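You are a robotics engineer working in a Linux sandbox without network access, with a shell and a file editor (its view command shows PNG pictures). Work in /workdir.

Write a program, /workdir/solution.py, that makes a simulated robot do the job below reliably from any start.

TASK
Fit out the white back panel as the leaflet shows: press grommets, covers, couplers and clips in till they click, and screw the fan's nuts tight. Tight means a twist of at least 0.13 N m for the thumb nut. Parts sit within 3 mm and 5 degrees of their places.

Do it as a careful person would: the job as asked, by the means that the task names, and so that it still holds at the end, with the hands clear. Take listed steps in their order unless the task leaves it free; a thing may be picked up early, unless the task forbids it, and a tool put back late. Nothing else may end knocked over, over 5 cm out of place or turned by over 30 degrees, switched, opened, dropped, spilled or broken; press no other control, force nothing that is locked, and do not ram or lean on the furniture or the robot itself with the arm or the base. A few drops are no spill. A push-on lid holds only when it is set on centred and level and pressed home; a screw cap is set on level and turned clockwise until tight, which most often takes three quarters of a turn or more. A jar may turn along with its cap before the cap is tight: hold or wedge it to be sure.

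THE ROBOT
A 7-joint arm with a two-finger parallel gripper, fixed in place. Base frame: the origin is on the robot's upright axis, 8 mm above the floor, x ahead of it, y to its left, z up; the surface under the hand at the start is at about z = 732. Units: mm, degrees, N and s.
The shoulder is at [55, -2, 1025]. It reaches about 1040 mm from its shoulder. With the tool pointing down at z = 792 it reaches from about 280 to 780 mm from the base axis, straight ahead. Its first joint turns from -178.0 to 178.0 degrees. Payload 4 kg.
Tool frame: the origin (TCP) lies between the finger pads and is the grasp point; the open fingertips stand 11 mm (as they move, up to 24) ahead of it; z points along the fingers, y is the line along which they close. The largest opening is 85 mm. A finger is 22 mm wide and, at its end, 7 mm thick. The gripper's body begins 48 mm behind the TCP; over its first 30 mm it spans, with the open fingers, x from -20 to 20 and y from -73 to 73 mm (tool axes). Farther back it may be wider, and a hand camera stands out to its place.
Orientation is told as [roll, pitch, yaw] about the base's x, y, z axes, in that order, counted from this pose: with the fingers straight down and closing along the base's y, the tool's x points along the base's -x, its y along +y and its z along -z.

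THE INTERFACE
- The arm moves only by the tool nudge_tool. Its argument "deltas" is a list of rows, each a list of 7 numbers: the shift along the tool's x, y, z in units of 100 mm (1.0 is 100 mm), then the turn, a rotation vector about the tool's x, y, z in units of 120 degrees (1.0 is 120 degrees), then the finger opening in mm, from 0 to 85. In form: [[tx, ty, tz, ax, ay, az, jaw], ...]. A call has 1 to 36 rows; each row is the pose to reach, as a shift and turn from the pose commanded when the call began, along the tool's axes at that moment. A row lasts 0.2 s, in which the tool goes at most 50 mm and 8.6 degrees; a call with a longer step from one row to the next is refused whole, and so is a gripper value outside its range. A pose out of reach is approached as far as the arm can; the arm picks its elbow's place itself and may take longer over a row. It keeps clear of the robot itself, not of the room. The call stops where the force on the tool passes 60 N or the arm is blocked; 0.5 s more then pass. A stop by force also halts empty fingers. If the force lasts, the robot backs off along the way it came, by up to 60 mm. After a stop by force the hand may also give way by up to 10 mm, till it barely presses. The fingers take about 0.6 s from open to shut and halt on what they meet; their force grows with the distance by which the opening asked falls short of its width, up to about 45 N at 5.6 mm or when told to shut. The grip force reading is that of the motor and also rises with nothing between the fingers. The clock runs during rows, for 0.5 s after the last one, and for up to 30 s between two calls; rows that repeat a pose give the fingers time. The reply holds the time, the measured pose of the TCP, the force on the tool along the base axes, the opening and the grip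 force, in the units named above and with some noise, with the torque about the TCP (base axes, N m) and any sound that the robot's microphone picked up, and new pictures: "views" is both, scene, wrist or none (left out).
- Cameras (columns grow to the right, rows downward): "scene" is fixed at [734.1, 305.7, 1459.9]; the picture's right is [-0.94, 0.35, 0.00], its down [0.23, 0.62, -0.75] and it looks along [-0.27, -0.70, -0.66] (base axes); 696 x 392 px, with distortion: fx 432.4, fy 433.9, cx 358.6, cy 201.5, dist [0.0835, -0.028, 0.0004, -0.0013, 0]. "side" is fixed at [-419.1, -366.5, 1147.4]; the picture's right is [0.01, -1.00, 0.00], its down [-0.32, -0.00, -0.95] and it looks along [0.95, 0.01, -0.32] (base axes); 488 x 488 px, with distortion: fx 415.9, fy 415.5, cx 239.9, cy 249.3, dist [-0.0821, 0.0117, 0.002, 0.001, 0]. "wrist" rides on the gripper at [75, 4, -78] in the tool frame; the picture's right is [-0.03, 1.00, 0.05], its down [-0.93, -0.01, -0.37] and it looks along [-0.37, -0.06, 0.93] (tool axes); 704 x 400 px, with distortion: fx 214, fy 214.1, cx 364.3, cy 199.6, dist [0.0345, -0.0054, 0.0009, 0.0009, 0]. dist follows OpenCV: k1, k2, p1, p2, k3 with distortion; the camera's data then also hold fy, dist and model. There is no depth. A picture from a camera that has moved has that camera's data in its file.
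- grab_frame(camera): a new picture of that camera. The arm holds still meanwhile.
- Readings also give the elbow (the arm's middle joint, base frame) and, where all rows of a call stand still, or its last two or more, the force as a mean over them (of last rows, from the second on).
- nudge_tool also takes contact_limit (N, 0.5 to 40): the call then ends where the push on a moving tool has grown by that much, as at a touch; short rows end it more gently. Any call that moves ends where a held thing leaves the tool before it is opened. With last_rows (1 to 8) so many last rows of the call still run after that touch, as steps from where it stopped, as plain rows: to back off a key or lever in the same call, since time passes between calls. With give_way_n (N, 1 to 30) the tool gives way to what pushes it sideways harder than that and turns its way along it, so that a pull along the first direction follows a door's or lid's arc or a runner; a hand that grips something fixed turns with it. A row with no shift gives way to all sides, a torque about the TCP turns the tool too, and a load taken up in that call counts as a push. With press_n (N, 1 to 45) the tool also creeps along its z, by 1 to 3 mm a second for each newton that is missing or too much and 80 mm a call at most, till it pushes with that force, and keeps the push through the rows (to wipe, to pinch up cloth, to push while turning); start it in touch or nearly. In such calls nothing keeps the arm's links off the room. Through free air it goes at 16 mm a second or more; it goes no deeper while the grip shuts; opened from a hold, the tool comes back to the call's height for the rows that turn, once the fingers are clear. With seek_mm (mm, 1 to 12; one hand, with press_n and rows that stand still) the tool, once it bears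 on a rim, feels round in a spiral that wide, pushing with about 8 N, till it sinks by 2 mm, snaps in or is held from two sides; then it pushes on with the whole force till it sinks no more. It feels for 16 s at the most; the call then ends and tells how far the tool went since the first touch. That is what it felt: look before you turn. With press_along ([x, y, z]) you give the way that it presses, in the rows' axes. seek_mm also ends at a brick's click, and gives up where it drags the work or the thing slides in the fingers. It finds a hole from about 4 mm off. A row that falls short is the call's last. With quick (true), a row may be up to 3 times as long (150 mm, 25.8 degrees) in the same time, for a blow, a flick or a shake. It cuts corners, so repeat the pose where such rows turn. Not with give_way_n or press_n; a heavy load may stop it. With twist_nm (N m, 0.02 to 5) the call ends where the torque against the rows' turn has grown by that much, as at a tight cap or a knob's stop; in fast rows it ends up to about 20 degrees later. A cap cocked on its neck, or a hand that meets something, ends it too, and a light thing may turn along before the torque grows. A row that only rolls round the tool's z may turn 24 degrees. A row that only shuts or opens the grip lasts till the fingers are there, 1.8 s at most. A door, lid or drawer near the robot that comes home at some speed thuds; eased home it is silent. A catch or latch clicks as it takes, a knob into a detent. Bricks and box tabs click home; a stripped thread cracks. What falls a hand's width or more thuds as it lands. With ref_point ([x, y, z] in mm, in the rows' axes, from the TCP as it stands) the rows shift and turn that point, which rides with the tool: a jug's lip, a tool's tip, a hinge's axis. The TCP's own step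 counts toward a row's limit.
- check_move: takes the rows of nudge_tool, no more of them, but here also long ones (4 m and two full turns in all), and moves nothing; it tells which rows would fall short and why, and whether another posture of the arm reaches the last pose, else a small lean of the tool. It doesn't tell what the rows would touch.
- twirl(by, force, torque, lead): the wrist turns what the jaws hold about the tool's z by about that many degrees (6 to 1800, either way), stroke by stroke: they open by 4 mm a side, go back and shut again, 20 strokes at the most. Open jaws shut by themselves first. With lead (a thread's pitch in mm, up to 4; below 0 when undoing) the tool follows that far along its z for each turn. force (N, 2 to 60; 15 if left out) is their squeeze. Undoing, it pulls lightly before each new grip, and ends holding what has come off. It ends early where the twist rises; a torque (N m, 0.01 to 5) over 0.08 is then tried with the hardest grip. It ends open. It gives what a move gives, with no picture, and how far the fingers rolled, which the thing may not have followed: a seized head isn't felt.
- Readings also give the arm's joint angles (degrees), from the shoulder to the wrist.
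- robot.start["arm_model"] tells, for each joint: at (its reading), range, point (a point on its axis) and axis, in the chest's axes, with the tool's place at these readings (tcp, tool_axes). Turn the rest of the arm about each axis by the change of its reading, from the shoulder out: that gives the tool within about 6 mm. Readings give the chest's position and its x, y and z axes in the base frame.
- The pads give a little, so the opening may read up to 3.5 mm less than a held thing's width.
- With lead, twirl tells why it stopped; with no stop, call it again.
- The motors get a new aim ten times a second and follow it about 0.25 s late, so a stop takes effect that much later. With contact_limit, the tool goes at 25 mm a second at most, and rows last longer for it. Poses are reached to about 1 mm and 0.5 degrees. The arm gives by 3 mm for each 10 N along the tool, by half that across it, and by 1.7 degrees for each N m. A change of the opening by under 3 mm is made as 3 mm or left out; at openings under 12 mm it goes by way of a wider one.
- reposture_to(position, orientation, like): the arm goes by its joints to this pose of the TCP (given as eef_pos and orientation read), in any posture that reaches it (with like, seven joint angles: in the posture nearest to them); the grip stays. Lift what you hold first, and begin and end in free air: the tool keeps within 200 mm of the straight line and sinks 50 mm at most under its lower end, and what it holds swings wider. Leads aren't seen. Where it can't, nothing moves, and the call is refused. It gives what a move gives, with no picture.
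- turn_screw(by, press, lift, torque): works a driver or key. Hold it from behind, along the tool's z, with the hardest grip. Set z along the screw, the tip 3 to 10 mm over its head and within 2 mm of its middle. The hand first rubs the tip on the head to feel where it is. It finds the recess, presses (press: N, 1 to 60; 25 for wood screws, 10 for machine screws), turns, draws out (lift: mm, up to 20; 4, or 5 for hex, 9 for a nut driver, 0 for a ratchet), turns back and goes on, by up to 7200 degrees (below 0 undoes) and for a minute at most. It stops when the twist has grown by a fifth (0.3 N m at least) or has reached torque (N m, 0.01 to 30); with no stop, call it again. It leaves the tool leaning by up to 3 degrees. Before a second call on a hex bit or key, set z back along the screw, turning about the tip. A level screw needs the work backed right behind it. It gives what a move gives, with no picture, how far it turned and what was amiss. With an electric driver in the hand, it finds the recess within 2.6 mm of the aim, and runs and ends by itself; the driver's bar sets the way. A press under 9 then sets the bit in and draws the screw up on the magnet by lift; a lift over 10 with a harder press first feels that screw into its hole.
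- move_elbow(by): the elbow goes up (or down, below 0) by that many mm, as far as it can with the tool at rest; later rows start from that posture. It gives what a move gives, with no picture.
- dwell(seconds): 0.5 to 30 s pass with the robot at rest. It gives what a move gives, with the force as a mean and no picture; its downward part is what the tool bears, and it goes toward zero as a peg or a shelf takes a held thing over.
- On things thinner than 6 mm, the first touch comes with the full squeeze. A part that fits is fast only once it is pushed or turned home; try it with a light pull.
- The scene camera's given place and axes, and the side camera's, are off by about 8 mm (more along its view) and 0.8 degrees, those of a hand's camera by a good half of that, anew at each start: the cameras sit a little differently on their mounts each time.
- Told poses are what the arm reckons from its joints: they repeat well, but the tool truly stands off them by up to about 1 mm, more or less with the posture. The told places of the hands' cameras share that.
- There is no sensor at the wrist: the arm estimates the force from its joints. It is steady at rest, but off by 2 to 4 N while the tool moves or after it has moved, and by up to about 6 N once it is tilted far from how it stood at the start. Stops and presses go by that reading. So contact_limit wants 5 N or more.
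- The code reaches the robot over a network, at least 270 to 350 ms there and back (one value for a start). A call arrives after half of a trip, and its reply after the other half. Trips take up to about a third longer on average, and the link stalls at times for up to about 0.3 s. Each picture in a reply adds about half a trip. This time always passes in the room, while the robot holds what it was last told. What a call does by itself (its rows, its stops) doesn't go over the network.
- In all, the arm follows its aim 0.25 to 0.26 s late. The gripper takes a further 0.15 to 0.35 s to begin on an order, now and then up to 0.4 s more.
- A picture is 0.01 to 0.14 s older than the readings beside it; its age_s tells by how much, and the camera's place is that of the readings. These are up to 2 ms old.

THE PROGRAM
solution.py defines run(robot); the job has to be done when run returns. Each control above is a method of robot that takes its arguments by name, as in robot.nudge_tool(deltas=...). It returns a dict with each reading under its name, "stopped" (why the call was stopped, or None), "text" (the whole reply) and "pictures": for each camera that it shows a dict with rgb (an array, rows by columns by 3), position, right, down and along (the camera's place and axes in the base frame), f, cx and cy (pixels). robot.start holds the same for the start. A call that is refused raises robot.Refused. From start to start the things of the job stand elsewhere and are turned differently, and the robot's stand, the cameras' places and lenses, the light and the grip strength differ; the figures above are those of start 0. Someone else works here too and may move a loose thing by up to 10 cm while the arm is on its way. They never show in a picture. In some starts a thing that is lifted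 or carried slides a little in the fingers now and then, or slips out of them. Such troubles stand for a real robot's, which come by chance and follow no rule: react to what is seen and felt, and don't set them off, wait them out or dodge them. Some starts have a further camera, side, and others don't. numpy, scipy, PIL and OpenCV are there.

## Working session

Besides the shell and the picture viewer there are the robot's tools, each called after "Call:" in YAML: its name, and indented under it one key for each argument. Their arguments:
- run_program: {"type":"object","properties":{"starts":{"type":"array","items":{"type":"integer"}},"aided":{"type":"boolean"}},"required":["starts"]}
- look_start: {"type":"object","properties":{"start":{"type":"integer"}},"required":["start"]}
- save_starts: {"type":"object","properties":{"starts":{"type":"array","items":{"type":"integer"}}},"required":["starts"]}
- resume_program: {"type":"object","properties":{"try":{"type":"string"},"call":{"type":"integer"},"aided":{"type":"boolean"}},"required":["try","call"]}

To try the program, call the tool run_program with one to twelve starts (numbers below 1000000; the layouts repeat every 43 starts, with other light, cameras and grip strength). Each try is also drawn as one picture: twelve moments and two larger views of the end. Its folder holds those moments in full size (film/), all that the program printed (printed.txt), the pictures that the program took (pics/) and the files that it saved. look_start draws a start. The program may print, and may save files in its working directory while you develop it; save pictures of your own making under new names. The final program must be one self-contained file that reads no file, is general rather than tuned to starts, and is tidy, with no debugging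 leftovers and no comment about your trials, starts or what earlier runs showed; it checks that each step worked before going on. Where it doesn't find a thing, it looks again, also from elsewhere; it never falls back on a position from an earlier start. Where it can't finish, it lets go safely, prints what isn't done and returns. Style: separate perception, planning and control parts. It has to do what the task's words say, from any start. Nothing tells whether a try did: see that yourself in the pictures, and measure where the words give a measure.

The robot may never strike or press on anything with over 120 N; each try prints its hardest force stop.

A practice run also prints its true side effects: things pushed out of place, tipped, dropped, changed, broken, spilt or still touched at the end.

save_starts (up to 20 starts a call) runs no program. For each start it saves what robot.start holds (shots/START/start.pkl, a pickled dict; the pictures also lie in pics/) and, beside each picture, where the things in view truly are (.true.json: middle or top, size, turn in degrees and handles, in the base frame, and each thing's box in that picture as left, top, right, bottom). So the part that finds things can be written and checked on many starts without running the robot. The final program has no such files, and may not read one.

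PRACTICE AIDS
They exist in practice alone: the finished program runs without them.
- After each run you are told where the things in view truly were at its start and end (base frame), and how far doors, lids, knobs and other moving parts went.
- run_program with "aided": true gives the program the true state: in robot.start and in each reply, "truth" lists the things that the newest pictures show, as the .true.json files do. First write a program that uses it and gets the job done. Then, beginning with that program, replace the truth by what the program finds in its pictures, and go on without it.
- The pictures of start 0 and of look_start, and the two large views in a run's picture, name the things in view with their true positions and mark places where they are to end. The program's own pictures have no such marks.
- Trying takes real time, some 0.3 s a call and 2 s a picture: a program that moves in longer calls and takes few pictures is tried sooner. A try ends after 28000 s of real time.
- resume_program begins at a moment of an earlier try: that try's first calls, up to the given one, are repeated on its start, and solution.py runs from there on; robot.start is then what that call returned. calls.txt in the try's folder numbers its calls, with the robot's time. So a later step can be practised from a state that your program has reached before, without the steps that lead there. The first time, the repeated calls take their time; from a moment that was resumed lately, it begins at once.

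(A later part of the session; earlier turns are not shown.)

Call:
run_program:
  starts: [0,9,18,27,30,6,1,2]
  aided: true

```text
start 0: the program ran to its end; ended at 1016 s after 312 calls; force stops 0; side effects: none; picture: runs/009_start0/film.png
truly, at the start (base frame, mm): cooling fan middle [357.0, -644.0, 755.0], turned -132.0 degrees; fan guard middle [295.0, -684.0, 752.0], turned -130.0 degrees; large grommet middle [790.0, -233.0, 746.0], turned -137.0 degrees; small grommet middle [727.0, -292.0, 746.0], turned -137.0 degrees; large grommet cover middle [732.0, -171.0, 749.0], turned -137.0 degrees; small grommet cover middle [669.0, -230.0, 749.0], turned -137.0 degrees; aerial coupler middle [692.0, -112.0, 750.0], turned -137.0 degrees; network coupler middle [652.0, -150.0, 748.0], turned -137.0 degrees; video coupler middle [612.0, -188.0, 748.0], turned -137.0 degrees; cable clip middle [278.0, -503.0, 751.0], turned -137.0 degrees; cable clip middle [238.0, -541.0, 751.0], turned -137.0 degrees; cable clip middle [198.0, -579.0, 751.0], turned -137.0 degrees; thumb nut middle [296.0, -548.0, 754.0], turned 43.0 degrees; thumb nut middle [287.0, -606.0, 754.0], turned 146.0 degrees; back panel middle [510.0, -414.0, 771.0], turned -137.0 degrees
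truly, at the end (base frame, mm): cooling fan middle [465.0, -491.0, 767.0], turned -137.0 degrees; fan guard middle [465.0, -491.0, 779.0], turned -137.0 degrees; large grommet middle [602.0, -366.0, 758.0], turned -137.0 degrees; small grommet middle [544.0, -421.0, 758.0], turned -152.0 degrees; large grommet cover middle [602.0, -366.0, 769.0], turned -137.0 degrees; small grommet cover middle [544.0, -421.0, 769.0], turned -136.0 degrees; aerial coupler middle [564.0, -304.0, 762.0], turned -137.0 degrees; network coupler middle [528.0, -339.0, 760.0], turned -137.0 degrees; video coupler middle [612.0, -188.0, 748.0], turned -137.0 degrees; cable clip middle [387.0, -466.0, 763.0], turned -137.0 degrees; cable clip middle [452.0, -404.0, 763.0], turned -137.0 degrees; cable clip middle [198.0, -579.0, 751.0], turned -137.0 degrees; thumb nut middle [464.0, -519.0, 790.0], turned 31.0 degrees; thumb nut middle [466.0, -463.0, 790.0], turned 124.0 degrees; back panel middle [510.0, -414.0, 771.0], turned -137.0 degrees; leaflet middle [755.0, -500.0, 864.0], turned -143.0 degrees
-12.3, -173.0, 0.0] 0.95 roll 31 lean 7 [-76.0, 67.4, -11.2, 39.4, 7.3, 67.6, 29.9]
[256]   shut 50.00 [0.12 0.29 0.2 ]
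[259]   inhand 0.96 [ 0.1   0.26 -0.98] [-0.2  -0.56 -0.04]
[259]   panel 1.00 [-0.6  -0.34  0.08] [ 0.07  0.07 -0.  ]
[261]   trim [-0.03 -0.16  1.23]
[262]   touch h=0.1 [ 0.67 -0.56] [-1.4  1.5  2.8]
[265]   done True [85.0, 25.0, 12.9, 180.0, 0.0] 0.70
[269] pick nut 1 [293.4, -14.3, -12.1, 165.0, 0.0] 0.96 roll 8 lean 0 [-70.6, 59.0, -2.7, 55.2, 2.7, 65.9, 6.5]
[276]   shut 17.30 [-0.39  0.15 -0.32]
[279]   inhand 0.94 [ 0.   -0.07 -0.02] [ 1.06 -0.39 -0.  ]
[279]   panel 1.00 [-0.3  -0.55 -0.09] [ 0.02  0.05 -0.01]
[280]   trim [-0.17 -0.13 -0.6 ]
[281]   touch h=9.4 [ 0.13 -0.23] [-0.7  0.5 -1. ]
[282]   seek h=3.5 [-0.37  2.07] [-1.15 -0.74  6.54]
[285]   twirl h=2.2 {'stopped': None, 'fingers rolled': 890.0, 'strokes': 6, 'heard': None, 'torque': [-0.1, 0.22, 0.04], 'joint angles': [-28.7, 58.8, 45.4, 67.4, -41.0, 68.4, -158.6]}
[286]   twirl h=0.4 {'stopped': None, 'fingers rolled': 900.0, 'strokes': 6, 'heard': None, 'torque': [0.02, 0.13, 0.02], 'joint angles': [-27.5, 59.7, 47.6, 67.2, -42.2, 69.1, -158.5]}
[287]   twirl h=-0.4 {'stopped': 'the twist at the wrist rose to the torque asked for', 'fingers rolled': 373.0, 'strokes': 5, 'heard': None, 'torque': [-0.02, 0.0, -0.1], 'joint angles': [-42.1, 53.6, 13.8, 66.5, -12.1, 60.5, -22.3]}
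[289]   done True [65.0, 5.0, 23.3, 165.0, 0.0] 0.89
[293] pick nut 2 [247.5, -50.5, -12.3, 165.0, 0.0] 0.94 roll 5 lean 0 [-62.5, 52.3, 8.9, 70.6, -8.4, 57.7, 11.0]
[300]   shut 17.30 [-0.22 -0.05  0.22]
[303]   inhand 0.84 [-0.01  0.16 -0.34] [ 0.34  0.56 -0.  ]
[303]   panel 0.99 [-0.57 -0.1   0.15] [ 0.01  0.05 -0.07]
[304]   trim [-0.01  0.16 -0.67]
[305]   touch h=3.9 [ 0.29 -0.14] [-1.5  0.8 -0.9]
[307]   twirl h=3.1 {'stopped': None, 'fingers rolled': 890.0, 'strokes': 6, 'heard': None, 'torque': [-0.11, 0.11, 0.13], 'joint angles': [-36.7, 63.2, 42.0, 53.3, -38.1, 74.1, -160.7]}
[308]   twirl h=0.9 {'stopped': None, 'fingers rolled': 900.0, 'strokes': 6, 'heard': None, 'torque': [-0.16, 0.1, 0.04], 'joint angles': [-36.1, 63.5, 42.6, 53.3, -37.7, 74.0, -161.1]}
[309]   twirl h=0.8 {'stopped': 'the twist at the wrist rose to the torque asked for', 'fingers rolled': 373.0, 'strokes': 5, 'heard': None, 'torque': [-0.12, 0.24, 0.02], 'joint angles': [-46.8, 59.7, 12.8, 52.3, -10.7, 68.6, -24.0]}
[311]   done True [105.0, 45.0, 25.0, 165.0, 0.0] 0.56
[312] END ['video coupler', 'clip 2']

start 9: the program ran to its end; ended at 980 s after 308 calls; force stops 0; side effects: none; picture: runs/009_start9/film.png
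truly, at the start (base frame, mm): cooling fan middle [231.0, -740.0, 754.0], turned -152.0 degrees; fan guard middle [166.0, -801.0, 751.0], turned -142.0 degrees; large grommet middle [673.0, -364.0, 745.0], turned -140.0 degrees; small grommet middle [607.0, -419.0, 745.0], turned -140.0 degrees; large grommet cover middle [618.0, -299.0, 748.0], turned -140.0 degrees; small grommet cover middle [552.0, -354.0, 748.0], turned -140.0 degrees; aerial coupler middle [582.0, -237.0, 749.0], turned -140.0 degrees; network coupler middle [540.0, -273.0, 747.0], turned -140.0 degrees; video coupler middle [497.0, -309.0, 747.0], turned -140.0 degrees; cable clip middle [146.0, -604.0, 750.0], turned -140.0 degrees; cable clip middle [104.0, -639.0, 750.0], turned -140.0 degrees; cable clip middle [62.0, -674.0, 750.0], turned -140.0 degrees; thumb nut middle [170.0, -711.0, 753.0], turned 141.0 degrees; thumb nut middle [128.0, -694.0, 753.0], turned -26.0 degrees; edge pull middle [-166.0, -792.0, 753.0], turned -140.0 degrees
truly, at the end (base frame, mm): cooling fan middle [334.0, -602.0, 766.0], turned -140.0 degrees; fan guard middle [334.0, -603.0, 778.0], turned -140.0 degrees; large grommet middle [478.0, -487.0, 758.0], turned -154.0 degrees; small grommet middle [416.0, -538.0, 757.0], turned 177.0 degrees; large grommet cover middle [618.0, -299.0, 748.0], turned -140.0 degrees; small grommet cover middle [416.0, -538.0, 768.0], turned -140.0 degrees; aerial coupler middle [443.0, -422.0, 761.0], turned -140.0 degrees; network coupler middle [540.0, -273.0, 747.0], turned -140.0 degrees; video coupler middle [497.0, -309.0, 747.0], turned -140.0 degrees; cable clip middle [292.0, -545.0, 762.0], turned -140.0 degrees; cable clip middle [326.0, -516.0, 762.0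], turned -139.0 degrees; cable clip middle [257.0, -574.0, 762.0], turned -141.0 degrees; thumb nut middle [332.0, -631.0, 790.0], turned 56.0 degrees; thumb nut middle [336.0, -575.0, 789.0], turned -39.0 degrees; leaflet middle [467.0, -724.0, 863.0], turned -140.0 degrees; back panel middle [383.0, -529.0, 770.0], turned -140.0 degrees
, 0.2, 180.0, 0.0] 0.73
[246] pick guard [341.4, 68.6, -12.0, 178.1, 0.0] 0.99 roll 31 lean 26 [-93.3, 69.4, -15.1, 41.2, -2.6, 49.3, 40.1]
[251]   shut 49.90 [-0.22 -0.09  0.01]
[254]   inhand 0.92 [-0.56  0.33  1.16] [ 0.39 -1.12  0.37]
[254]   panel 1.00 [ 0.25 -0.37 -0.01] [0.06 0.04 0.  ]
[258]   trim [-0.11  0.06  0.03]
[259]   touch h=-1.1 [-0.31  0.06] [1.2 1.1 0.4]
[262]   done True [85.0, 25.0, 13.4, 180.0, 0.0] 0.85
[266] pick nut 1 [301.4, -37.6, -12.2, 150.0, 0.0] 0.95 roll 4 lean 0 [-83.2, 67.8, 5.2, 35.4, -5.0, 76.7, 6.3]
[272]   shut 17.70 [-0.61 -0.15 -0.47]
[275]   inhand 0.94 [-0.01  0.12  0.05] [-0.21 -0.24 -0.  ]
[275]   panel 1.00 [ 0.25 -0.28  0.  ] [ 0.03 -0.03 -0.05]
[276]   trim [ 0.12 -0.1  -0.45]
[277]   touch h=3.7 [0.02 0.4 ] [2.1 0.7 1.1]
[279]   twirl h=2.7 {'stopped': None, 'fingers rolled': 880.0, 'strokes': 6, 'heard': None, 'torque': [-0.09, 0.23, 0.21], 'joint angles': [-47.2, 61.8, 44.0, 58.7, -39.8, 73.2, -155.2]}
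[280]   twirl h=1.0 {'stopped': None, 'fingers rolled': 900.0, 'strokes': 6, 'heard': None, 'torque': [-0.07, 0.31, 0.13], 'joint angles': [-47.3, 62.0, 44.5, 59.0, -41.1, 73.2, -155.0]}
[281]   twirl h=0.3 {'stopped': 'the twist at the wrist rose to the torque asked for', 'fingers rolled': 413.0, 'strokes': 5, 'heard': None, 'torque': [-0.01, 0.13, 0.06], 'joint angles': [-61.5, 57.4, 7.6, 57.3, -7.6, 66.4, 7.4]}
[283]   done True [65.0, 5.0, 24.5, 150.0, 0.0] 0.87
[287] pick nut 2 [280.4, 2.6, -12.3, 150.0, 0.0] 0.99 roll 1 lean 7 [-77.7, 65.1, 11.8, 42.0, -11.8, 66.9, 6.2]
[294]   shut 18.00 [ 0.22  0.12 -0.2 ]
[297]   inhand 0.95 [ 0.01  0.23 -0.27] [-0.86 -0.36 -0.11]
[297]   panel 1.00 [0.45 0.1  0.12] [-0.    0.01 -0.07]
[299]   trim [ 0.03  0.15 -0.14]
[300]   touch h=3.9 [-0.17 -0.15] [1.1 0.6 1.8]
[302]   twirl h=3.4 {'stopped': None, 'fingers rolled': 841.0, 'strokes': 8, 'heard': None, 'torque': [0.12, 0.45, -0.07], 'joint angles': [-50.2, 63.0, 43.2, 55.1, -40.7, 67.6, -154.0]}
[303]   twirl h=4.6 {'stopped': None, 'fingers rolled': 900.0, 'strokes': 6, 'heard': None, 'torque': [-0.13, 0.18, 0.06], 'joint angles': [-49.8, 63.0, 43.8, 55.2, -40.7, 67.9, -154.3]}
[304]   twirl h=8.4 {'stopped': 'the grip shut on nothing', 'fingers rolled': 71.0, 'strokes': 2, 'heard': None, 'torque': [0.01, 0.06, 0.12], 'joint angles': [-55.3, 58.8, 27.5, 56.7, -25.7, 62.0, -74.1]}
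[306]   done True [105.0, 45.0, 24.3, 150.0, 0.0] 0.89
[308] END ['large grommet', 'large cover', 'network coupler', 'video coupler']

start 18: the program ran to its end; ended at 1047 s after 342 calls; force stops 0; side effects: none; picture: runs/009_start18/film.png
truly, at the start (base frame, mm): cooling fan middle [391.0, -690.0, 766.0], turned -129.0 degrees; fan guard middle [322.0, -735.0, 763.0], turned 68.0 degrees; large grommet middle [740.0, -246.0, 758.0], turned -129.0 degrees; small grommet middle [686.0, -312.0, 758.0], turned -129.0 degrees; large grommet cover middle [674.0, -192.0, 761.0], turned -129.0 degrees; small grommet cover middle [620.0, -259.0, 761.0], turned -129.0 degrees; aerial coupler middle [627.0, -139.0, 762.0], turned -129.0 degrees; network coupler middle [592.0, -181.0, 759.0], turned -129.0 degrees; video coupler middle [557.0, -225.0, 759.0], turned -129.0 degrees; cable clip middle [268.0, -581.0, 762.0], turned -129.0 degrees; cable clip middle [233.0, -624.0, 762.0], turned -129.0 degrees; cable clip middle [199.0, -667.0, 762.0], turned -129.0 degrees; thumb nut middle [287.0, -638.0, 765.0], turned 63.0 degrees; thumb nut middle [332.0, -652.0, 765.0], turned -45.0 degrees
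truly, at the end (base frame, mm): cooling fan middle [453.0, -545.0, 778.0], turned -129.0 degrees; fan guard middle [453.0, -545.0, 790.0], turned 51.0 degrees; large grommet middle [572.0, -402.0, 770.0], turned -144.0 degrees; small grommet middle [521.0, -465.0, 770.0], turned -160.0 degrees; large grommet cover middle [572.0, -403.0, 782.0], turned -39.0 degrees; small grommet cover middle [493.0, -452.0, 780.0], turned -130.0 degrees; aerial coupler middle [526.0, -346.0, 774.0], turned -129.0 degrees; network coupler middle [495.0, -385.0, 771.0], turned -129.0 degrees; video coupler middle [557.0, -225.0, 759.0], turned -129.0 degrees; cable clip middle [372.0, -530.0, 774.0], turned -129.0 degrees; cable clip middle [400.0, -495.0, 774.0], turned -129.0 degrees; cable clip middle [199.0, -667.0, 762.0], turned -129.0 degrees; thumb nut middle [450.0, -516.0, 801.0], turned 38.0 degrees; thumb nut middle [456.0, -572.0, 803.0], turned 84.0 degrees; back panel middle [487.0, -462.0, 782.0], turned -129.0 degrees; leaflet middle [674.0, -678.0, 876.0], turned -136.0 degrees
2] [-0.01  0.01  0.01]
[266]   trim [ 0.12 -0.05  0.24]
[267]   touch h=0.9 [ 0.42 -0.45] [ 0.9 -1.4  3.5]
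[270]   done True [85.0, 25.0, -1.4, 180.0, 0.0] 0.84
[274] pick guard [314.9, 44.4, -12.0, 107.5, 0.0] 0.96 roll -42 lean 19 [-57.0, 71.7, 32.9, 32.2, -19.0, 66.1, -41.2]
[281]   shut 50.20 [-0.79  0.27  0.67]
[284]   inhand 0.87 [-0.17  0.09  0.54] [-0.43 -0.02 -0.25]
[284]   panel 1.00 [ 0.45 -0.17 -0.  ] [ 0.01 -0.    0.06]
[288]   trim [ 0.55  0.43 -0.08]
[289]   touch h=-0.5 [ 0.45 -0.07] [ 0.7 -0.6  2.1]
[292]   done True [85.0, 25.0, 14.7, 90.0, 0.0] 0.66
[297] pick nut 1 [262.1, -45.0, -11.8, 150.0, 0.0] 0.91 roll 1 lean 0 [-73.8, 63.9, -10.5, 43.0, 9.8, 73.7, -3.0]
[304]   shut 17.90 [-0.   -0.02  0.66]
[307]   inhand 0.94 [0.   0.45 0.6 ] [1.16 0.01 0.  ]
[307]   panel 0.95 [-0.31 -0.71  0.21] [ 0.05 -0.06 -0.02]
[309]   trim [ 0.02 -0.13  0.03]
[310]   touch h=8.5 [ 0.12 -0.03] [1.  0.5 0.5]
[311]   seek h=3.1 [-0.38  0.37] [-0.89  1.76  6.37]
[314]   twirl h=1.1 {'stopped': None, 'fingers rolled': 880.0, 'strokes': 6, 'heard': None, 'torque': [0.1, 0.17, -0.02], 'joint angles': [-39.3, 60.9, 37.7, 54.3, -34.4, 74.5, -158.6]}
[315]   twirl h=-0.5 {'stopped': None, 'fingers rolled': 900.0, 'strokes': 6, 'heard': None, 'torque': [0.08, 0.04, 0.03], 'joint angles': [-37.9, 61.2, 41.0, 55.7, -37.6, 74.2, -156.8]}
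[316]   twirl h=-0.9 {'stopped': 'the twist at the wrist rose to the torque asked for', 'fingers rolled': 373.0, 'strokes': 5, 'heard': None, 'torque': [0.04, 0.26, 0.07], 'joint angles': [-49.2, 57.7, 10.7, 54.5, -10.4, 68.9, -16.6]}
[318]   done True [65.0, 5.0, 24.3, 150.0, 0.0] 0.63
[322] pick nut 2 [244.7, -1.5, -12.7, 165.0, 0.0] 0.98 roll 13 lean 7 [-66.5, 62.2, 5.2, 46.0, -7.0, 65.5, 17.4]
[329]   shut 17.50 [-0.38  0.13  0.66]
[332]   inhand 0.96 [ 0.04  0.3  -0.39] [0.16 0.33 0.02]
[332]   panel 0.94 [-0.42  0.2   0.19] [-0.01 -0.03 -0.19]
[335]   trim [-0.14 -0.03 -0.26]
[336]   touch h=4.0 [-0.24 -0.13] [ 0.4 -0.7  1.5]
[338]   twirl h=4.1 {'stopped': None, 'fingers rolled': 900.0, 'strokes': 6, 'heard': None, 'torque': [0.09, 0.24, 0.04], 'joint angles': [-40.2, 62.4, 41.8, 52.4, -39.4, 69.1, -160.5]}
[339]   twirl h=9.7 {'stopped': 'the grip shut on nothing', 'fingers rolled': 398.0, 'strokes': 4, 'heard': None, 'torque': [0.23, 0.06, 0.08], 'joint angles': [-52.6, 57.8, 7.2, 52.2, -6.6, 62.9, 2.4]}
[341]   done True [105.0, 45.0, 25.8, 165.0, 0.0] 0.80
[342] END ['large cover', 'small cover', 'video coupler', 'clip 1']

start 27: the program ran to its end; ended at 1023 s after 307 calls; force stops 0; side effects: none; picture: runs/009_start27/film.png
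truly, at the start (base frame, mm): cooling fan middle [520.0, -503.0, 764.0], turned -126.0 degrees; fan guard middle [442.0, -537.0, 761.0], turned -30.0 degrees; large grommet middle [836.0, -26.0, 755.0], turned -122.0 degrees; small grommet middle [791.0, -99.0, 755.0], turned -122.0 degrees; large grommet cover middle [764.0, 19.0, 758.0], turned -122.0 degrees; small grommet cover middle [719.0, -54.0, 758.0], turned -122.0 degrees; aerial coupler middle [711.0, 66.0, 759.0], turned -122.0 degrees; network coupler middle [682.0, 20.0, 757.0], turned -122.0 degrees; video coupler middle [652.0, -28.0, 757.0], turned -122.0 degrees; cable clip middle [408.0, -417.0, 760.0], turned -122.0 degrees; cable clip middle [379.0, -463.0, 760.0], turned -122.0 degrees; cable clip middle [350.0, -510.0, 760.0], turned -122.0 degrees; thumb nut middle [500.0, -569.0, 763.0], turned -83.0 degrees; thumb nut middle [438.0, -445.0, 763.0], turned -82.0 degrees; edge pull middle [169.0, -691.0, 763.0], turned -122.0 degrees; drawer side middle [343.0, -699.0, 776.0], turned -122.0 degrees
truly, at the end (base frame, mm): cooling fan middle [587.0, -357.0, 776.0], turned -122.0 degrees; fan guard middle [587.0, -358.0, 788.0], turned -32.0 degrees; large grommet middle [688.0, -203.0, 767.0], turned -122.0 degrees; small grommet middle [645.0, -271.0, 767.0], turned -122.0 degrees; large grommet cover middle [764.0, 19.0, 758.0], turned -122.0 degrees; small grommet cover middle [645.0, -271.0, 778.0], turned -122.0 degrees; aerial coupler middle [636.0, -152.0, 771.0], turned -123.0 degrees; network coupler middle [682.0, 20.0, 757.0], turned -122.0 degrees; video coupler middle [652.0, -28.0, 757.0], turned -122.0 degrees; cable clip middle [505.0, -353.0, 772.0], turned -122.0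 degrees; cable clip middle [553.0, -277.0, 772.0], turned -122.0 degrees; cable clip middle [529.0, -315.0, 772.0], turned -122.0 degrees; thumb nut middle [593.0, -385.0, 799.0], turned -79.0 degrees; thumb nut middle [581.0, -330.0, 799.0], turned -92.0 degrees; back panel middle [611.0, -273.0, 780.0], turned -122.0 degrees; leaflet middle [769.0, -525.0, 873.0], turned -120.0 degrees
.4, 0.0] 0.94 roll 25 lean 0 [-56.6, 61.3, -5.3, 50.7, 5.2, 68.3, 22.7]
[247]   shut 50.00 [-0.17 -0.03  0.4 ]
[250]   inhand 0.93 [-0.    0.03 -0.5 ] [ 0.09 -0.54 -0.06]
[250]   panel 1.00 [0.57 0.67 0.32] [ 0.03 -0.02 -0.02]
[254]   trim [-0.2  -0.22 -0.08]
[255]   touch h=0.4 [0.1  0.08] [ 1.4 -0.2  1.6]
[258]   done True [85.0, 25.0, 16.1, 180.0, 0.0] 0.60
[262] pick nut 1 [238.3, -54.9, -12.3, 165.0, 0.0] 0.97 roll 3 lean 0 [-51.2, 49.9, -2.4, 73.8, 2.0, 56.2, 1.6]
[266]   shut 17.60 [0.34 0.21 0.08]
[269]   inhand 0.93 [ 0.    0.27 -0.72] [-0.   -0.27 -0.  ]
[269]   panel 1.00 [0.26 0.71 0.13] [ 0.07 -0.   -0.02]
[273]   trim [0.23 0.32 0.24]
[274]   touch h=9.8 [0.43 0.12] [-0.5  0.   0.1]
[275]   seek h=4.1 [ 0.63 -0.58] [-1.03 -0.34  5.07]
[278]   twirl h=2.6 {'stopped': None, 'fingers rolled': 891.0, 'strokes': 7, 'heard': None, 'torque': [0.05, 0.47, 0.22], 'joint angles': [-13.3, 58.8, 44.2, 64.3, -38.4, 71.4, -164.1]}
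[279]   twirl h=1.0 {'stopped': None, 'fingers rolled': 900.0, 'strokes': 6, 'heard': None, 'torque': [-0.03, 0.33, 0.04], 'joint angles': [-13.8, 59.2, 44.5, 63.9, -39.7, 72.0, -163.6]}
[280]   twirl h=0.7 {'stopped': 'the twist at the wrist rose to the torque asked for', 'fingers rolled': 373.0, 'strokes': 5, 'heard': None, 'torque': [0.09, -0.04, -0.05], 'joint angles': [-27.1, 54.1, 12.2, 63.2, -11.1, 64.6, -30.5]}
[282]   done True [65.0, 5.0, 24.2, 165.0, 0.0] 0.97
[286] pick nut 2 [310.2, 63.5, -11.8, 135.0, 0.0] 0.99 roll -25 lean 7 [-46.6, 65.1, 15.1, 40.5, -11.5, 69.1, -21.2]
[292]   shut 18.00 [-0.34  0.41  0.33]
[295]   inhand 0.96 [-0.02 -0.02  0.18] [0.2  0.32 0.02]
[295]   panel 0.94 [-0.43  0.33  0.14] [ 0.01 -0.02 -0.16]
[299]   trim [-0.18  0.43  0.18]
[300]   touch h=4.0 [0.32 0.03] [-0.2  0.5  1.5]
[302]   twirl h=3.0 {'stopped': None, 'fingers rolled': 551.0, 'strokes': 8, 'heard': None, 'torque': [-0.18, 0.2, -0.06], 'joint angles': [-20.1, 56.4, 32.6, 63.3, -27.7, 60.9, -100.5]}
[303]   twirl h=1.8 {'stopped': None, 'fingers rolled': 970.0, 'strokes': 6, 'heard': None, 'torque': [0.03, 0.43, 0.11], 'joint angles': [-14.7, 59.8, 46.7, 63.6, -40.7, 65.0, -164.1]}
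[304]   twirl h=2.2 {'stopped': 'the twist at the wrist rose to the torque asked for', 'fingers rolled': 553.0, 'strokes': 6, 'heard': None, 'torque': [-0.03, -0.01, -0.1], 'joint angles': [-29.8, 54.1, 10.6, 62.7, -6.8, 57.6, -17.5]}
[306]   done True [105.0, 45.0, 25.1, 150.0, 0.0] 0.86
[307] END ['large cover', 'network coupler', 'video coupler']

start 30: the program ran to its end; ended at 918 s after 280 calls; force stops 0; side effects: none; picture: runs/009_start30/film.png
truly, at the start (base frame, mm): cooling fan middle [229.0, -720.0, 755.0], turned -142.0 degrees; fan guard middle [171.0, -761.0, 752.0], turned -149.0 degrees; large grommet middle [682.0, -377.0, 747.0], turned -144.0 degrees; small grommet middle [613.0, -428.0, 747.0], turned -144.0 degrees; large grommet cover middle [632.0, -309.0, 750.0], turned -144.0 degrees; small grommet cover middle [562.0, -360.0, 750.0], turned -144.0 degrees; aerial coupler middle [600.0, -245.0, 751.0], turned -144.0 degrees; network coupler middle [556.0, -278.0, 748.0], turned -144.0 degrees; video coupler middle [510.0, -311.0, 748.0], turned -144.0 degrees; cable clip middle [140.0, -582.0, 751.0], turned -144.0 degrees; cable clip middle [96.0, -615.0, 751.0], turned -144.0 degrees; cable clip middle [51.0, -647.0, 751.0], turned -144.0 degrees; thumb nut middle [136.0, -699.0, 754.0], turned 142.0 degrees; thumb nut middle [184.0, -647.0, 754.0], turned -141.0 degrees; edge pull middle [-184.0, -749.0, 754.0], turned -144.0 degrees; drawer side middle [-25.0, -821.0, 767.0], turned -144.0 degrees
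truly, at the end (base frame, mm): cooling fan middle [328.0, -593.0, 767.0], turned -144.0 degrees; fan guard middle [328.0, -593.0, 779.0], turned -144.0 degrees; large grommet middle [653.0, -391.0, 758.0], turned -143.0 degrees; small grommet middle [415.0, -533.0, 759.0], turned -166.0 degrees; large grommet cover middle [480.0, -486.0, 761.0], turned -140.0 degrees; small grommet cover middle [429.0, -506.0, 769.0], turned -169.0 degrees; aerial coupler middle [600.0, -245.0, 751.0], turned -144.0 degrees; network coupler middle [556.0, -278.0, 748.0], turned -144.0 degrees; video coupler middle [510.0, -311.0, 748.0], turned -144.0 degrees; cable clip middle [140.0, -582.0, 751.0], turned -144.0 degrees; cable clip middle [326.0, -505.0, 763.0], turned -144.0 degrees; cable clip middle [254.0, -558.0, 763.0], turned -144.0 degrees; thumb nut middle [324.0, -621.0, 790.0], turned 129.0 degrees; thumb nut middle [333.0, -565.0, 790.0], turned -153.0 degrees; back panel middle [382.0, -523.0, 771.0], turned -144.0 degrees; leaflet middle [452.0, -814.0, 865.0], turned -141.0 degrees
 [-85.5, 70.2, -5.6, 33.1, -0.2, 64.8, 25.5]
[219]   shut 50.10 [ 0.5  -0.42 -0.27]
[222]   inhand 0.92 [-0.4  -0.16  1.9 ] [ 0.68 -2.99  0.19]
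[222]   panel 0.84 [-0.14 -0.4  -0.24] [ 0.06 -0.1  -0.02]
[226]   trim [-0.35  0.29  0.07]
[227]   touch h=1.5 [ 0.15 -0.71] [-1.  -0.5  0.4]
[230]   done True [85.0, 25.0, 13.8, 180.0, 0.0] 0.90
[234] pick nut 1 [233.0, -17.0, -12.1, 165.0, 0.0] 0.91 roll 10 lean 0 [-79.1, 60.8, 0.5, 51.2, -0.8, 68.2, 11.1]
[240]   shut 16.80 [0.06 0.27 0.37]
[243]   inhand 0.97 [-0.    0.04 -0.17] [-0.15 -0.44 -0.  ]
[243]   panel 0.85 [-0.04 -0.22 -0.02] [ 0.05 -0.09 -0.03]
[247]   trim [-1.17  0.62  0.02]
[248]   touch h=3.9 [-0.07  0.22] [-1.  -0.5  0.3]
[250]   twirl h=2.3 {'stopped': None, 'fingers rolled': 900.0, 'strokes': 6, 'heard': None, 'torque': [0.25, -0.03, 0.29], 'joint angles': [-45.3, 60.9, 46.2, 62.3, -41.6, 72.1, -161.3]}
[251]   twirl h=-0.4 {'stopped': None, 'fingers rolled': 900.0, 'strokes': 6, 'heard': None, 'torque': [0.28, -0.13, 0.13], 'joint angles': [-45.1, 61.0, 47.0, 63.2, -43.0, 71.6, -160.5]}
[252]   twirl h=-0.6 {'stopped': 'the twist at the wrist rose to the torque asked for', 'fingers rolled': 327.0, 'strokes': 4, 'heard': None, 'torque': [0.09, -0.37, 0.28], 'joint angles': [-46.3, 59.9, 42.9, 63.3, -39.0, 69.8, -138.7]}
[254]   done True [65.0, 5.0, 24.9, 165.0, 0.0] 0.92
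[259] pick nut 2 [302.9, -3.7, -11.6, 165.0, 0.0] 0.93 roll 15 lean 0 [-87.1, 70.4, -14.2, 30.5, 13.6, 79.9, 10.8]
[265]   shut 17.20 [ 0.18 -0.01  0.18]
[268]   inhand 0.95 [-0.   -0.17  0.09] [ 0.41 -0.11 -0.  ]
[268]   panel 0.85 [ 0.32  0.1  -0.24] [ 0.12 -0.12 -0.06]
[272]   trim [ 0.2  -0.54  0.87]
[273]   touch h=4.8 [ 0.2  -0.44] [-0.7 -2.8 -0.9]
[275]   twirl h=4.0 {'stopped': None, 'fingers rolled': 880.0, 'strokes': 6, 'heard': None, 'torque': [0.17, -0.25, 0.26], 'joint angles': [-55.7, 64.3, 34.7, 46.5, -32.0, 75.6, -148.0]}
[276]   twirl h=2.7 {'stopped': None, 'fingers rolled': 910.0, 'strokes': 6, 'heard': None, 'torque': [-0.04, -0.16, 0.19], 'joint angles': [-54.1, 65.1, 39.1, 46.6, -35.4, 76.5, -157.2]}
[277]   twirl h=1.2 {'stopped': 'the twist at the wrist rose to the torque asked for', 'fingers rolled': 373.0, 'strokes': 5, 'heard': None, 'torque': [0.08, -0.12, 0.45], 'joint angles': [-63.8, 62.1, 8.9, 46.4, -7.9, 71.2, -3.2]}
[279]   done True [105.0, 45.0, 24.5, 165.0, 0.0] 0.95
[280] END ['large grommet', 'large cover', 'small cover', 'aerial coupler', 'network coupler', 'video coupler', 'clip 2']

start 6: the program ran to its end; ended at 985 s after 304 calls; force stops 0; side effects: none; picture: runs/009_start6/film.png
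truly, at the start (base frame, mm): cooling fan middle [180.0, -611.0, 765.0], turned -138.0 degrees; fan guard middle [125.0, -665.0, 762.0], turned -151.0 degrees; large grommet middle [666.0, -295.0, 756.0], turned -147.0 degrees; small grommet middle [595.0, -342.0, 756.0], turned -147.0 degrees; large grommet cover middle [620.0, -224.0, 759.0], turned -147.0 degrees; small grommet cover middle [574.0, -439.0, 750.0], turned -76.0 degrees; aerial coupler middle [591.0, -159.0, 760.0], turned -147.0 degrees; network coupler middle [545.0, -189.0, 757.0], turned -147.0 degrees; video coupler middle [499.0, -220.0, 757.0], turned -147.0 degrees; cable clip middle [115.0, -472.0, 760.0], turned -147.0 degrees; cable clip middle [69.0, -502.0, 760.0], turned -147.0 degrees; cable clip middle [23.0, -532.0, 760.0], turned -147.0 degrees; thumb nut middle [141.0, -577.0, 764.0], turned -12.0 degrees; thumb nut middle [93.0, -611.0, 764.0], turned 22.0 degrees; back panel middle [359.0, -425.0, 780.0], turned -147.0 degrees
truly, at the end (base frame, mm): cooling fan middle [301.0, -493.0, 777.0], turned -147.0 degrees; fan guard middle [302.0, -493.0, 789.0], turned -147.0 degrees; large grommet middle [458.0, -394.0, 768.0], turned -147.0 degrees; small grommet middle [391.0, -437.0, 768.0], turned -162.0 degrees; large grommet cover middle [458.0, -394.0, 779.0], turned -147.0 degrees; small grommet cover middle [574.0, -439.0, 750.0], turned -76.0 degrees; aerial coupler middle [432.0, -326.0, 772.0], turned -147.0 degrees; network coupler middle [545.0, -189.0, 757.0], turned -147.0 degrees; video coupler middle [499.0, -220.0, 757.0], turned -147.0 degrees; cable clip middle [266.0, -429.0, 772.0], turned -147.0 degrees; cable clip middle [304.0, -405.0, 772.0],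 turned -148.0 degrees; cable clip middle [229.0, -454.0, 772.0], turned -147.0 degrees; thumb nut middle [307.0, -465.0, 800.0], turned -13.0 degrees; thumb nut middle [296.0, -520.0, 800.0], turned 7.0 degrees; back panel middle [359.0, -425.0, 780.0], turned -147.0 degrees; leaflet middle [482.0, -668.0, 874.0], turned -148.0 degrees
21.4]
[239]   shut 50.00 [-0.35 -0.23 -0.07]
[242]   inhand 0.83 [-0.17  0.29  0.99] [ 0.06 -0.01  0.1 ]
[242]   panel 0.99 [-0.1  -0.62 -0.06] [-0.   -0.02  0.1 ]
[246]   trim [ 0.25  0.02 -0.25]
[247]   touch h=-0.7 [-0.05  0.12] [ 0.1 -1.8  0.4]
[250]   done True [85.0, 25.0, 13.5, 180.0, 0.0] 0.82
[254] pick nut 1 [266.0, 6.5, -11.8, 165.0, 0.0] 0.96 roll 10 lean 0 [-86.2, 50.3, -8.0, 73.8, 7.6, 56.6, 5.1]
[258]   shut 16.80 [-0.38  0.38 -0.28]
[261]   inhand 0.97 [0.02 0.18 0.59] [-0.13 -0.12 -0.  ]
[261]   panel 1.00 [ 0.16 -0.4   0.08] [-0.01 -0.03  0.07]
[265]   trim [ 0.64 -0.08 -0.83]
[266]   touch h=9.6 [0.74 0.12] [-1.8  0.8 -0.2]
[267]   seek h=3.9 [-0.16  0.62] [-3.31  1.43  6.82]
[270]   twirl h=2.5 {'stopped': None, 'fingers rolled': 910.0, 'strokes': 6, 'heard': None, 'torque': [-0.06, -0.15, 0.05], 'joint angles': [-31.6, 53.6, 56.9, 88.3, -48.0, 65.5, -162.4]}
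[271]   twirl h=2.3 {'stopped': None, 'fingers rolled': 900.0, 'strokes': 6, 'heard': None, 'torque': [-0.24, -0.16, 0.1], 'joint angles': [-31.1, 54.1, 58.4, 88.7, -49.9, 66.0, -160.9]}
[272]   twirl h=1.8 {'stopped': 'the twist at the wrist rose to the torque asked for', 'fingers rolled': 335.0, 'strokes': 4, 'heard': None, 'torque': [0.08, -0.07, 0.14], 'joint angles': [-35.2, 50.1, 48.7, 88.6, -42.1, 60.8, -120.7]}
[274]   done True [65.0, 5.0, 23.8, 165.0, 0.0] 0.94
[279] pick nut 2 [324.6, 8.9, -11.8, 165.0, 0.0] 0.94 roll 15 lean 0 [-93.1, 54.4, -13.3, 65.3, 12.3, 61.7, 7.7]
[286]   shut 18.00 [1.01 0.19 0.23]
[289]   inhand 0.84 [0.03 0.46 0.28] [-0.09  0.09 -0.  ]
[289]   panel 1.00 [-0.37  0.38 -0.17] [ 0.03 -0.08 -0.01]
[293]   trim [ 0.3   0.27 -0.48]
[294]   touch h=9.3 [-0.   -0.53] [-1.5 -0.3  1.5]
[295]   seek h=3.7 [ 0.6  -0.63] [-2.38 -0.69  7.69]
[298]   twirl h=3.1 {'stopped': None, 'fingers rolled': 900.0, 'strokes': 6, 'heard': None, 'torque': [-0.14, -0.25, -0.09], 'joint angles': [-39.7, 55.6, 52.1, 78.3, -44.8, 67.3, -155.9]}
[299]   twirl h=1.3 {'stopped': None, 'fingers rolled': 910.0, 'strokes': 6, 'heard': None, 'torque': [-0.06, -0.24, 0.06], 'joint angles': [-38.4, 57.7, 56.0, 77.4, -47.6, 69.9, -165.1]}
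[300]   twirl h=0.9 {'stopped': 'the twist at the wrist rose to the torque asked for', 'fingers rolled': 373.0, 'strokes': 5, 'heard': None, 'torque': [-0.05, -0.23, 0.12], 'joint angles': [-54.7, 48.5, 20.2, 77.0, -17.2, 57.5, -27.4]}
[302]   done True [105.0, 45.0, 24.6, 165.0, 0.0] 0.51
[304] END ['small cover', 'network coupler', 'video coupler']

start 1: the program ran to its end; ended at 954 s after 304 calls; force stops 0; side effects: none; picture: runs/009_start1/film.png
truly, at the start (base frame, mm): cooling fan middle [401.0, -430.0, 756.0], turned -122.0 degrees; fan guard middle [349.0, -481.0, 753.0], turned 58.0 degrees; large grommet middle [705.0, 52.0, 747.0], turned -122.0 degrees; small grommet middle [659.0, -21.0, 747.0], turned -122.0 degrees; large grommet cover middle [633.0, 97.0, 750.0], turned -122.0 degrees; small grommet cover middle [587.0, 25.0, 750.0], turned -122.0 degrees; aerial coupler middle [580.0, 145.0, 751.0], turned -122.0 degrees; network coupler middle [551.0, 98.0, 748.0], turned -122.0 degrees; video coupler middle [521.0, 51.0, 748.0], turned -122.0 degrees; cable clip middle [277.0, -338.0, 751.0], turned -122.0 degrees; cable clip middle [247.0, -384.0, 751.0], turned -122.0 degrees; cable clip middle [218.0, -431.0, 751.0], turned -122.0 degrees; thumb nut middle [366.0, -387.0, 755.0], turned -61.0 degrees; thumb nut middle [273.0, -456.0, 755.0], turned -13.0 degrees; back panel middle [479.0, -194.0, 771.0], turned -122.0 degrees; drawer side middle [211.0, -620.0, 767.0], turned -122.0 degrees
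truly, at the end (base frame, mm): cooling fan middle [456.0, -278.0, 768.0], turned -123.0 degrees; fan guard middle [456.0, -278.0, 780.0], turned 58.0 degrees; large grommet middle [557.0, -124.0, 759.0], turned -137.0 degrees; small grommet middle [514.0, -191.0, 759.0], turned -138.0 degrees; large grommet cover middle [557.0, -124.0, 770.0], turned -122.0 degrees; small grommet cover middle [514.0, -191.0, 770.0], turned -122.0 degrees; aerial coupler middle [505.0, -73.0, 763.0], turned -123.0 degrees; network coupler middle [551.0, 98.0, 748.0], turned -122.0 degrees; video coupler middle [521.0, 51.0, 748.0], turned -122.0 degrees; cable clip middle [373.0, -274.0, 763.0], turned -122.0 degrees; cable clip middle [397.0, -236.0, 763.0], turned -122.0 degrees; cable clip middle [218.0, -431.0, 751.0], turned -122.0 degrees; thumb nut middle [462.0, -306.0, 791.0], turned -81.0 degrees; thumb nut middle [449.0, -251.0, 791.0], turned -26.0 degrees; back panel middle [480.0, -193.0, 771.0], turned -122.0 degrees; leaflet middle [765.0, -243.0, 865.0], turned -128.0 degrees
0.70
[239] pick guard [312.9, 43.7, -12.0, 179.6, 0.0] 0.94 roll 26 lean 0 [-60.8, 48.9, -2.8, 80.3, 2.4, 50.8, 24.8]
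[243]   shut 50.20 [-0.98 -0.41  0.49]
[246]   inhand 0.98 [ 0.01 -0.21  0.13] [-0.26 -0.26 -0.13]
[246]   panel 1.00 [-0.48 -0.01 -0.03] [-0.03 -0.   -0.13]
[247]   trim [-0.03 -0.03 -0.33]
[248]   touch h=-0.0 [ 0.47 -0.03] [-1.1  0.1  3.5]
[251]   done True [85.0, 25.0, 14.9, 180.0, 0.0] 0.72
[255] pick nut 1 [332.6, -33.4, -11.7, 165.0, 0.0] 0.90 roll 18 lean 0 [-64.5, 42.0, 1.0, 93.1, -1.2, 44.8, 18.5]
[262]   shut 17.50 [-0.15 -0.39  0.11]
[265]   inhand 0.96 [-0.   -0.08 -0.49] [ 1.11 -0.24 -0.01]
[265]   panel 1.00 [-0.69 -0.29 -0.02] [-0.04 -0.01 -0.08]
[269]   trim [-0.52 -0.21 -0.83]
[270]   touch h=4.6 [0.18 0.19] [-1.1  0.5  2.7]
[272]   twirl h=3.7 {'stopped': None, 'fingers rolled': 910.0, 'strokes': 6, 'heard': None, 'torque': [0.19, 0.07, -0.07], 'joint angles': [1.7, 48.6, 57.6, 102.9, -49.3, 57.4, -161.1]}
[273]   twirl h=1.5 {'stopped': None, 'fingers rolled': 910.0, 'strokes': 6, 'heard': None, 'torque': [0.0, -0.08, -0.1], 'joint angles': [4.2, 50.4, 61.3, 103.8, -52.4, 58.3, -169.3]}
[274]   twirl h=2.0 {'stopped': 'the twist at the wrist rose to the torque asked for', 'fingers rolled': 325.0, 'strokes': 4, 'heard': None, 'torque': [-0.07, -0.14, 0.06], 'joint angles': [-3.1, 43.6, 46.8, 103.9, -41.3, 49.7, -113.7]}
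[276]   done True [65.0, 5.0, 24.2, 165.0, 0.0] 0.82
[281] pick nut 2 [224.1, 8.1, -11.7, 165.0, 0.0] 0.90 roll 4 lean 0 [-66.3, 44.2, -24.1, 94.1, 23.3, 47.0, -15.4]
[288]   shut 16.70 [-0.08  0.48  0.17]
[291]   inhand 0.85 [ 0.   -0.17 -0.5 ] [ 0.87 -0.17 -0.  ]
[291]   panel 0.99 [ 0.13 -0.17  0.18] [-0.02 -0.02 -0.07]
[295]   trim [-0.13 -0.06 -0.49]
[296]   touch h=4.5 [0.47 0.04] [0.2 0.  3.1]
[298]   twirl h=3.3 {'stopped': None, 'fingers rolled': 910.0, 'strokes': 6, 'heard': None, 'torque': [-0.01, -0.28, 0.0], 'joint angles': [-7.1, 50.3, 53.0, 94.2, -46.2, 59.1, -163.0]}
[299]   twirl h=1.5 {'stopped': None, 'fingers rolled': 900.0, 'strokes': 6, 'heard': None, 'torque': [-0.1, 0.03, -0.12], 'joint angles': [-5.0, 52.2, 56.7, 94.4, -48.9, 60.6, -161.9]}
[300]   twirl h=0.8 {'stopped': 'the twist at the wrist rose to the torque asked for', 'fingers rolled': 336.0, 'strokes': 4, 'heard': None, 'torque': [0.02, 0.03, -0.13], 'joint angles': [-9.5, 48.2, 47.0, 94.3, -41.0, 55.4, -122.4]}
[302]   done True [105.0, 45.0, 25.5, 165.0, 0.0] 0.78
[304] END ['network coupler', 'video coupler', 'clip 1']

start 2: the program ran to its end; ended at 956 s after 300 calls; force stops 0; side effects: none; picture: runs/009_start2/film.png
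truly, at the start (base frame, mm): cooling fan middle [261.0, -627.0, 770.0], turned -131.0 degrees; fan guard middle [143.0, -588.0, 767.0], turned -56.0 degrees; large grommet middle [714.0, -260.0, 761.0], turned -142.0 degrees; small grommet middle [647.0, -313.0, 761.0], turned -142.0 degrees; large grommet cover middle [662.0, -193.0, 764.0], turned -142.0 degrees; small grommet cover middle [594.0, -246.0, 764.0], turned -142.0 degrees; aerial coupler middle [629.0, -131.0, 765.0], turned -142.0 degrees; network coupler middle [585.0, -165.0, 763.0], turned -142.0 degrees; video coupler middle [541.0, -199.0, 763.0], turned -142.0 degrees; cable clip middle [179.0, -481.0, 766.0], turned -142.0 degrees; cable clip middle [136.0, -515.0, 766.0], turned -142.0 degrees; cable clip middle [92.0, -549.0, 766.0], turned -142.0 degrees; thumb nut middle [178.0, -540.0, 769.0], turned 44.0 degrees; thumb nut middle [259.0, -543.0, 769.0], turned 17.0 degrees; back panel middle [419.0, -415.0, 786.0], turned -142.0 degrees
truly, at the end (base frame, mm): cooling fan middle [368.0, -487.0, 782.0], turned -142.0 degrees; fan guard middle [368.0, -487.0, 794.0], turned -52.0 degrees; large grommet middle [515.0, -376.0, 773.0], turned -156.0 degrees; small grommet middle [452.0, -425.0, 773.0], turned -172.0 degrees; large grommet cover middle [662.0, -193.0, 764.0], turned -142.0 degrees; small grommet cover middle [452.0, -425.0, 785.0], turned -142.0 degrees; aerial coupler middle [483.0, -310.0, 777.0], turned -143.0 degrees; network coupler middle [585.0, -165.0, 763.0], turned -142.0 degrees; video coupler middle [541.0, -199.0, 763.0], turned -142.0 degrees; cable clip middle [291.0, -455.0, 778.0], turned -142.0 degrees; cable clip middle [362.0, -400.0, 778.0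], turned -142.0 degrees; cable clip middle [327.0, -427.0, 778.0], turned -142.0 degrees; thumb nut middle [370.0, -459.0, 805.0], turned 33.0 degrees; thumb nut middle [363.0, -515.0, 805.0], turned 6.0 degrees; back panel middle [419.0, -415.0, 786.0], turned -142.0 degrees; leaflet middle [542.0, -684.0, 880.0], turned -131.0 degrees
an 0 [-76.4, 51.6, 11.6, 71.5, -10.9, 58.0, 33.5]
[241]   shut 50.00 [-0.56 -0.64  0.36]
[244]   inhand 0.99 [-0.01  0.37 -0.2 ] [-0.22 -0.27 -0.31]
[244]   panel 1.00 [-0.5  -0.39 -0.06] [ 0.02  0.04 -0.02]
[245]   trim [ 0.15 -0.02  0.31]
[246]   touch h=-0.2 [0.35 0.18] [-0.8  0.8  2.1]
[249]   done True [85.0, 25.0, 13.8, 180.0, 0.0] 0.95
[253] pick nut 1 [266.9, -50.1, -12.3, 165.0, 0.0] 0.99 roll 11 lean 0 [-69.7, 46.3, 14.6, 81.2, -13.0, 54.4, 20.8]
[257]   shut 16.80 [-0.33 -0.57  0.59]
[260]   inhand 0.96 [-0.    0.32 -0.22] [ 0.03 -0.35 -0.  ]
[260]   panel 1.00 [-0.43 -0.33 -0.04] [ 0.01  0.03 -0.01]
[264]   trim [-0.19 -0.48  0.28]
[265]   touch h=4.2 [0.11 0.42] [-1.2  1.8  3.2]
[267]   twirl h=2.8 {'stopped': None, 'fingers rolled': 900.0, 'strokes': 6, 'heard': None, 'torque': [-0.35, -0.01, 0.02], 'joint angles': [-27.2, 55.2, 56.4, 81.8, -46.9, 68.2, -158.1]}
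[268]   twirl h=0.8 {'stopped': None, 'fingers rolled': 900.0, 'strokes': 6, 'heard': None, 'torque': [-0.66, 0.21, 0.09], 'joint angles': [-28.3, 55.3, 55.2, 81.1, -46.8, 68.7, -158.3]}
[269]   twirl h=0.4 {'stopped': 'the twist at the wrist rose to the torque asked for', 'fingers rolled': 361.0, 'strokes': 5, 'heard': None, 'torque': [-0.19, 0.11, -0.02], 'joint angles': [-47.3, 45.9, 15.6, 80.3, -13.3, 56.0, -13.8]}
[271]   done True [65.0, 5.0, 24.4, 165.0, 0.0] 0.90
[275] pick nut 2 [204.8, 2.5, -11.5, 165.0, 0.0] 0.95 roll 3 lean 0 [-63.6, 48.8, 12.2, 75.3, -10.9, 56.8, 10.9]
[282]   shut 18.10 [-0.53 -0.12  0.35]
[285]   inhand 0.87 [-0.01  0.23 -0.32] [ 0.2  -0.08  0.  ]
[285]   panel 1.00 [-0.39  0.49  0.13] [ 0.02  0.02 -0.21]
[289]   trim [-0.48 -0.33  0.05]
[290]   touch h=4.8 [0.22 0.07] [-1.9  2.2  0.7]
[291]   seek h=4.0 [ 0.82 -0.13] [-0.62  0.63  8.32]
[294]   twirl h=2.3 {'stopped': None, 'fingers rolled': 900.0, 'strokes': 6, 'heard': None, 'torque': [-0.16, -0.07, 0.07], 'joint angles': [-36.4, 57.7, 51.4, 70.8, -44.6, 71.1, -159.8]}
[295]   twirl h=0.7 {'stopped': None, 'fingers rolled': 900.0, 'strokes': 6, 'heard': None, 'torque': [-0.15, -0.03, 0.08], 'joint angles': [-35.6, 57.7, 51.6, 71.7, -44.6, 69.8, -160.3]}
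[296]   twirl h=1.0 {'stopped': 'the twist at the wrist rose to the torque asked for', 'fingers rolled': 335.0, 'strokes': 4, 'heard': None, 'torque': [-0.05, 0.1, -0.11], 'joint angles': [-39.7, 54.3, 41.0, 71.8, -35.4, 65.4, -114.2]}
[298]   done True [105.0, 45.0, 23.8, 165.0, 0.0] 0.96
[300] END ['large cover', 'network coupler', 'video coupler']
```

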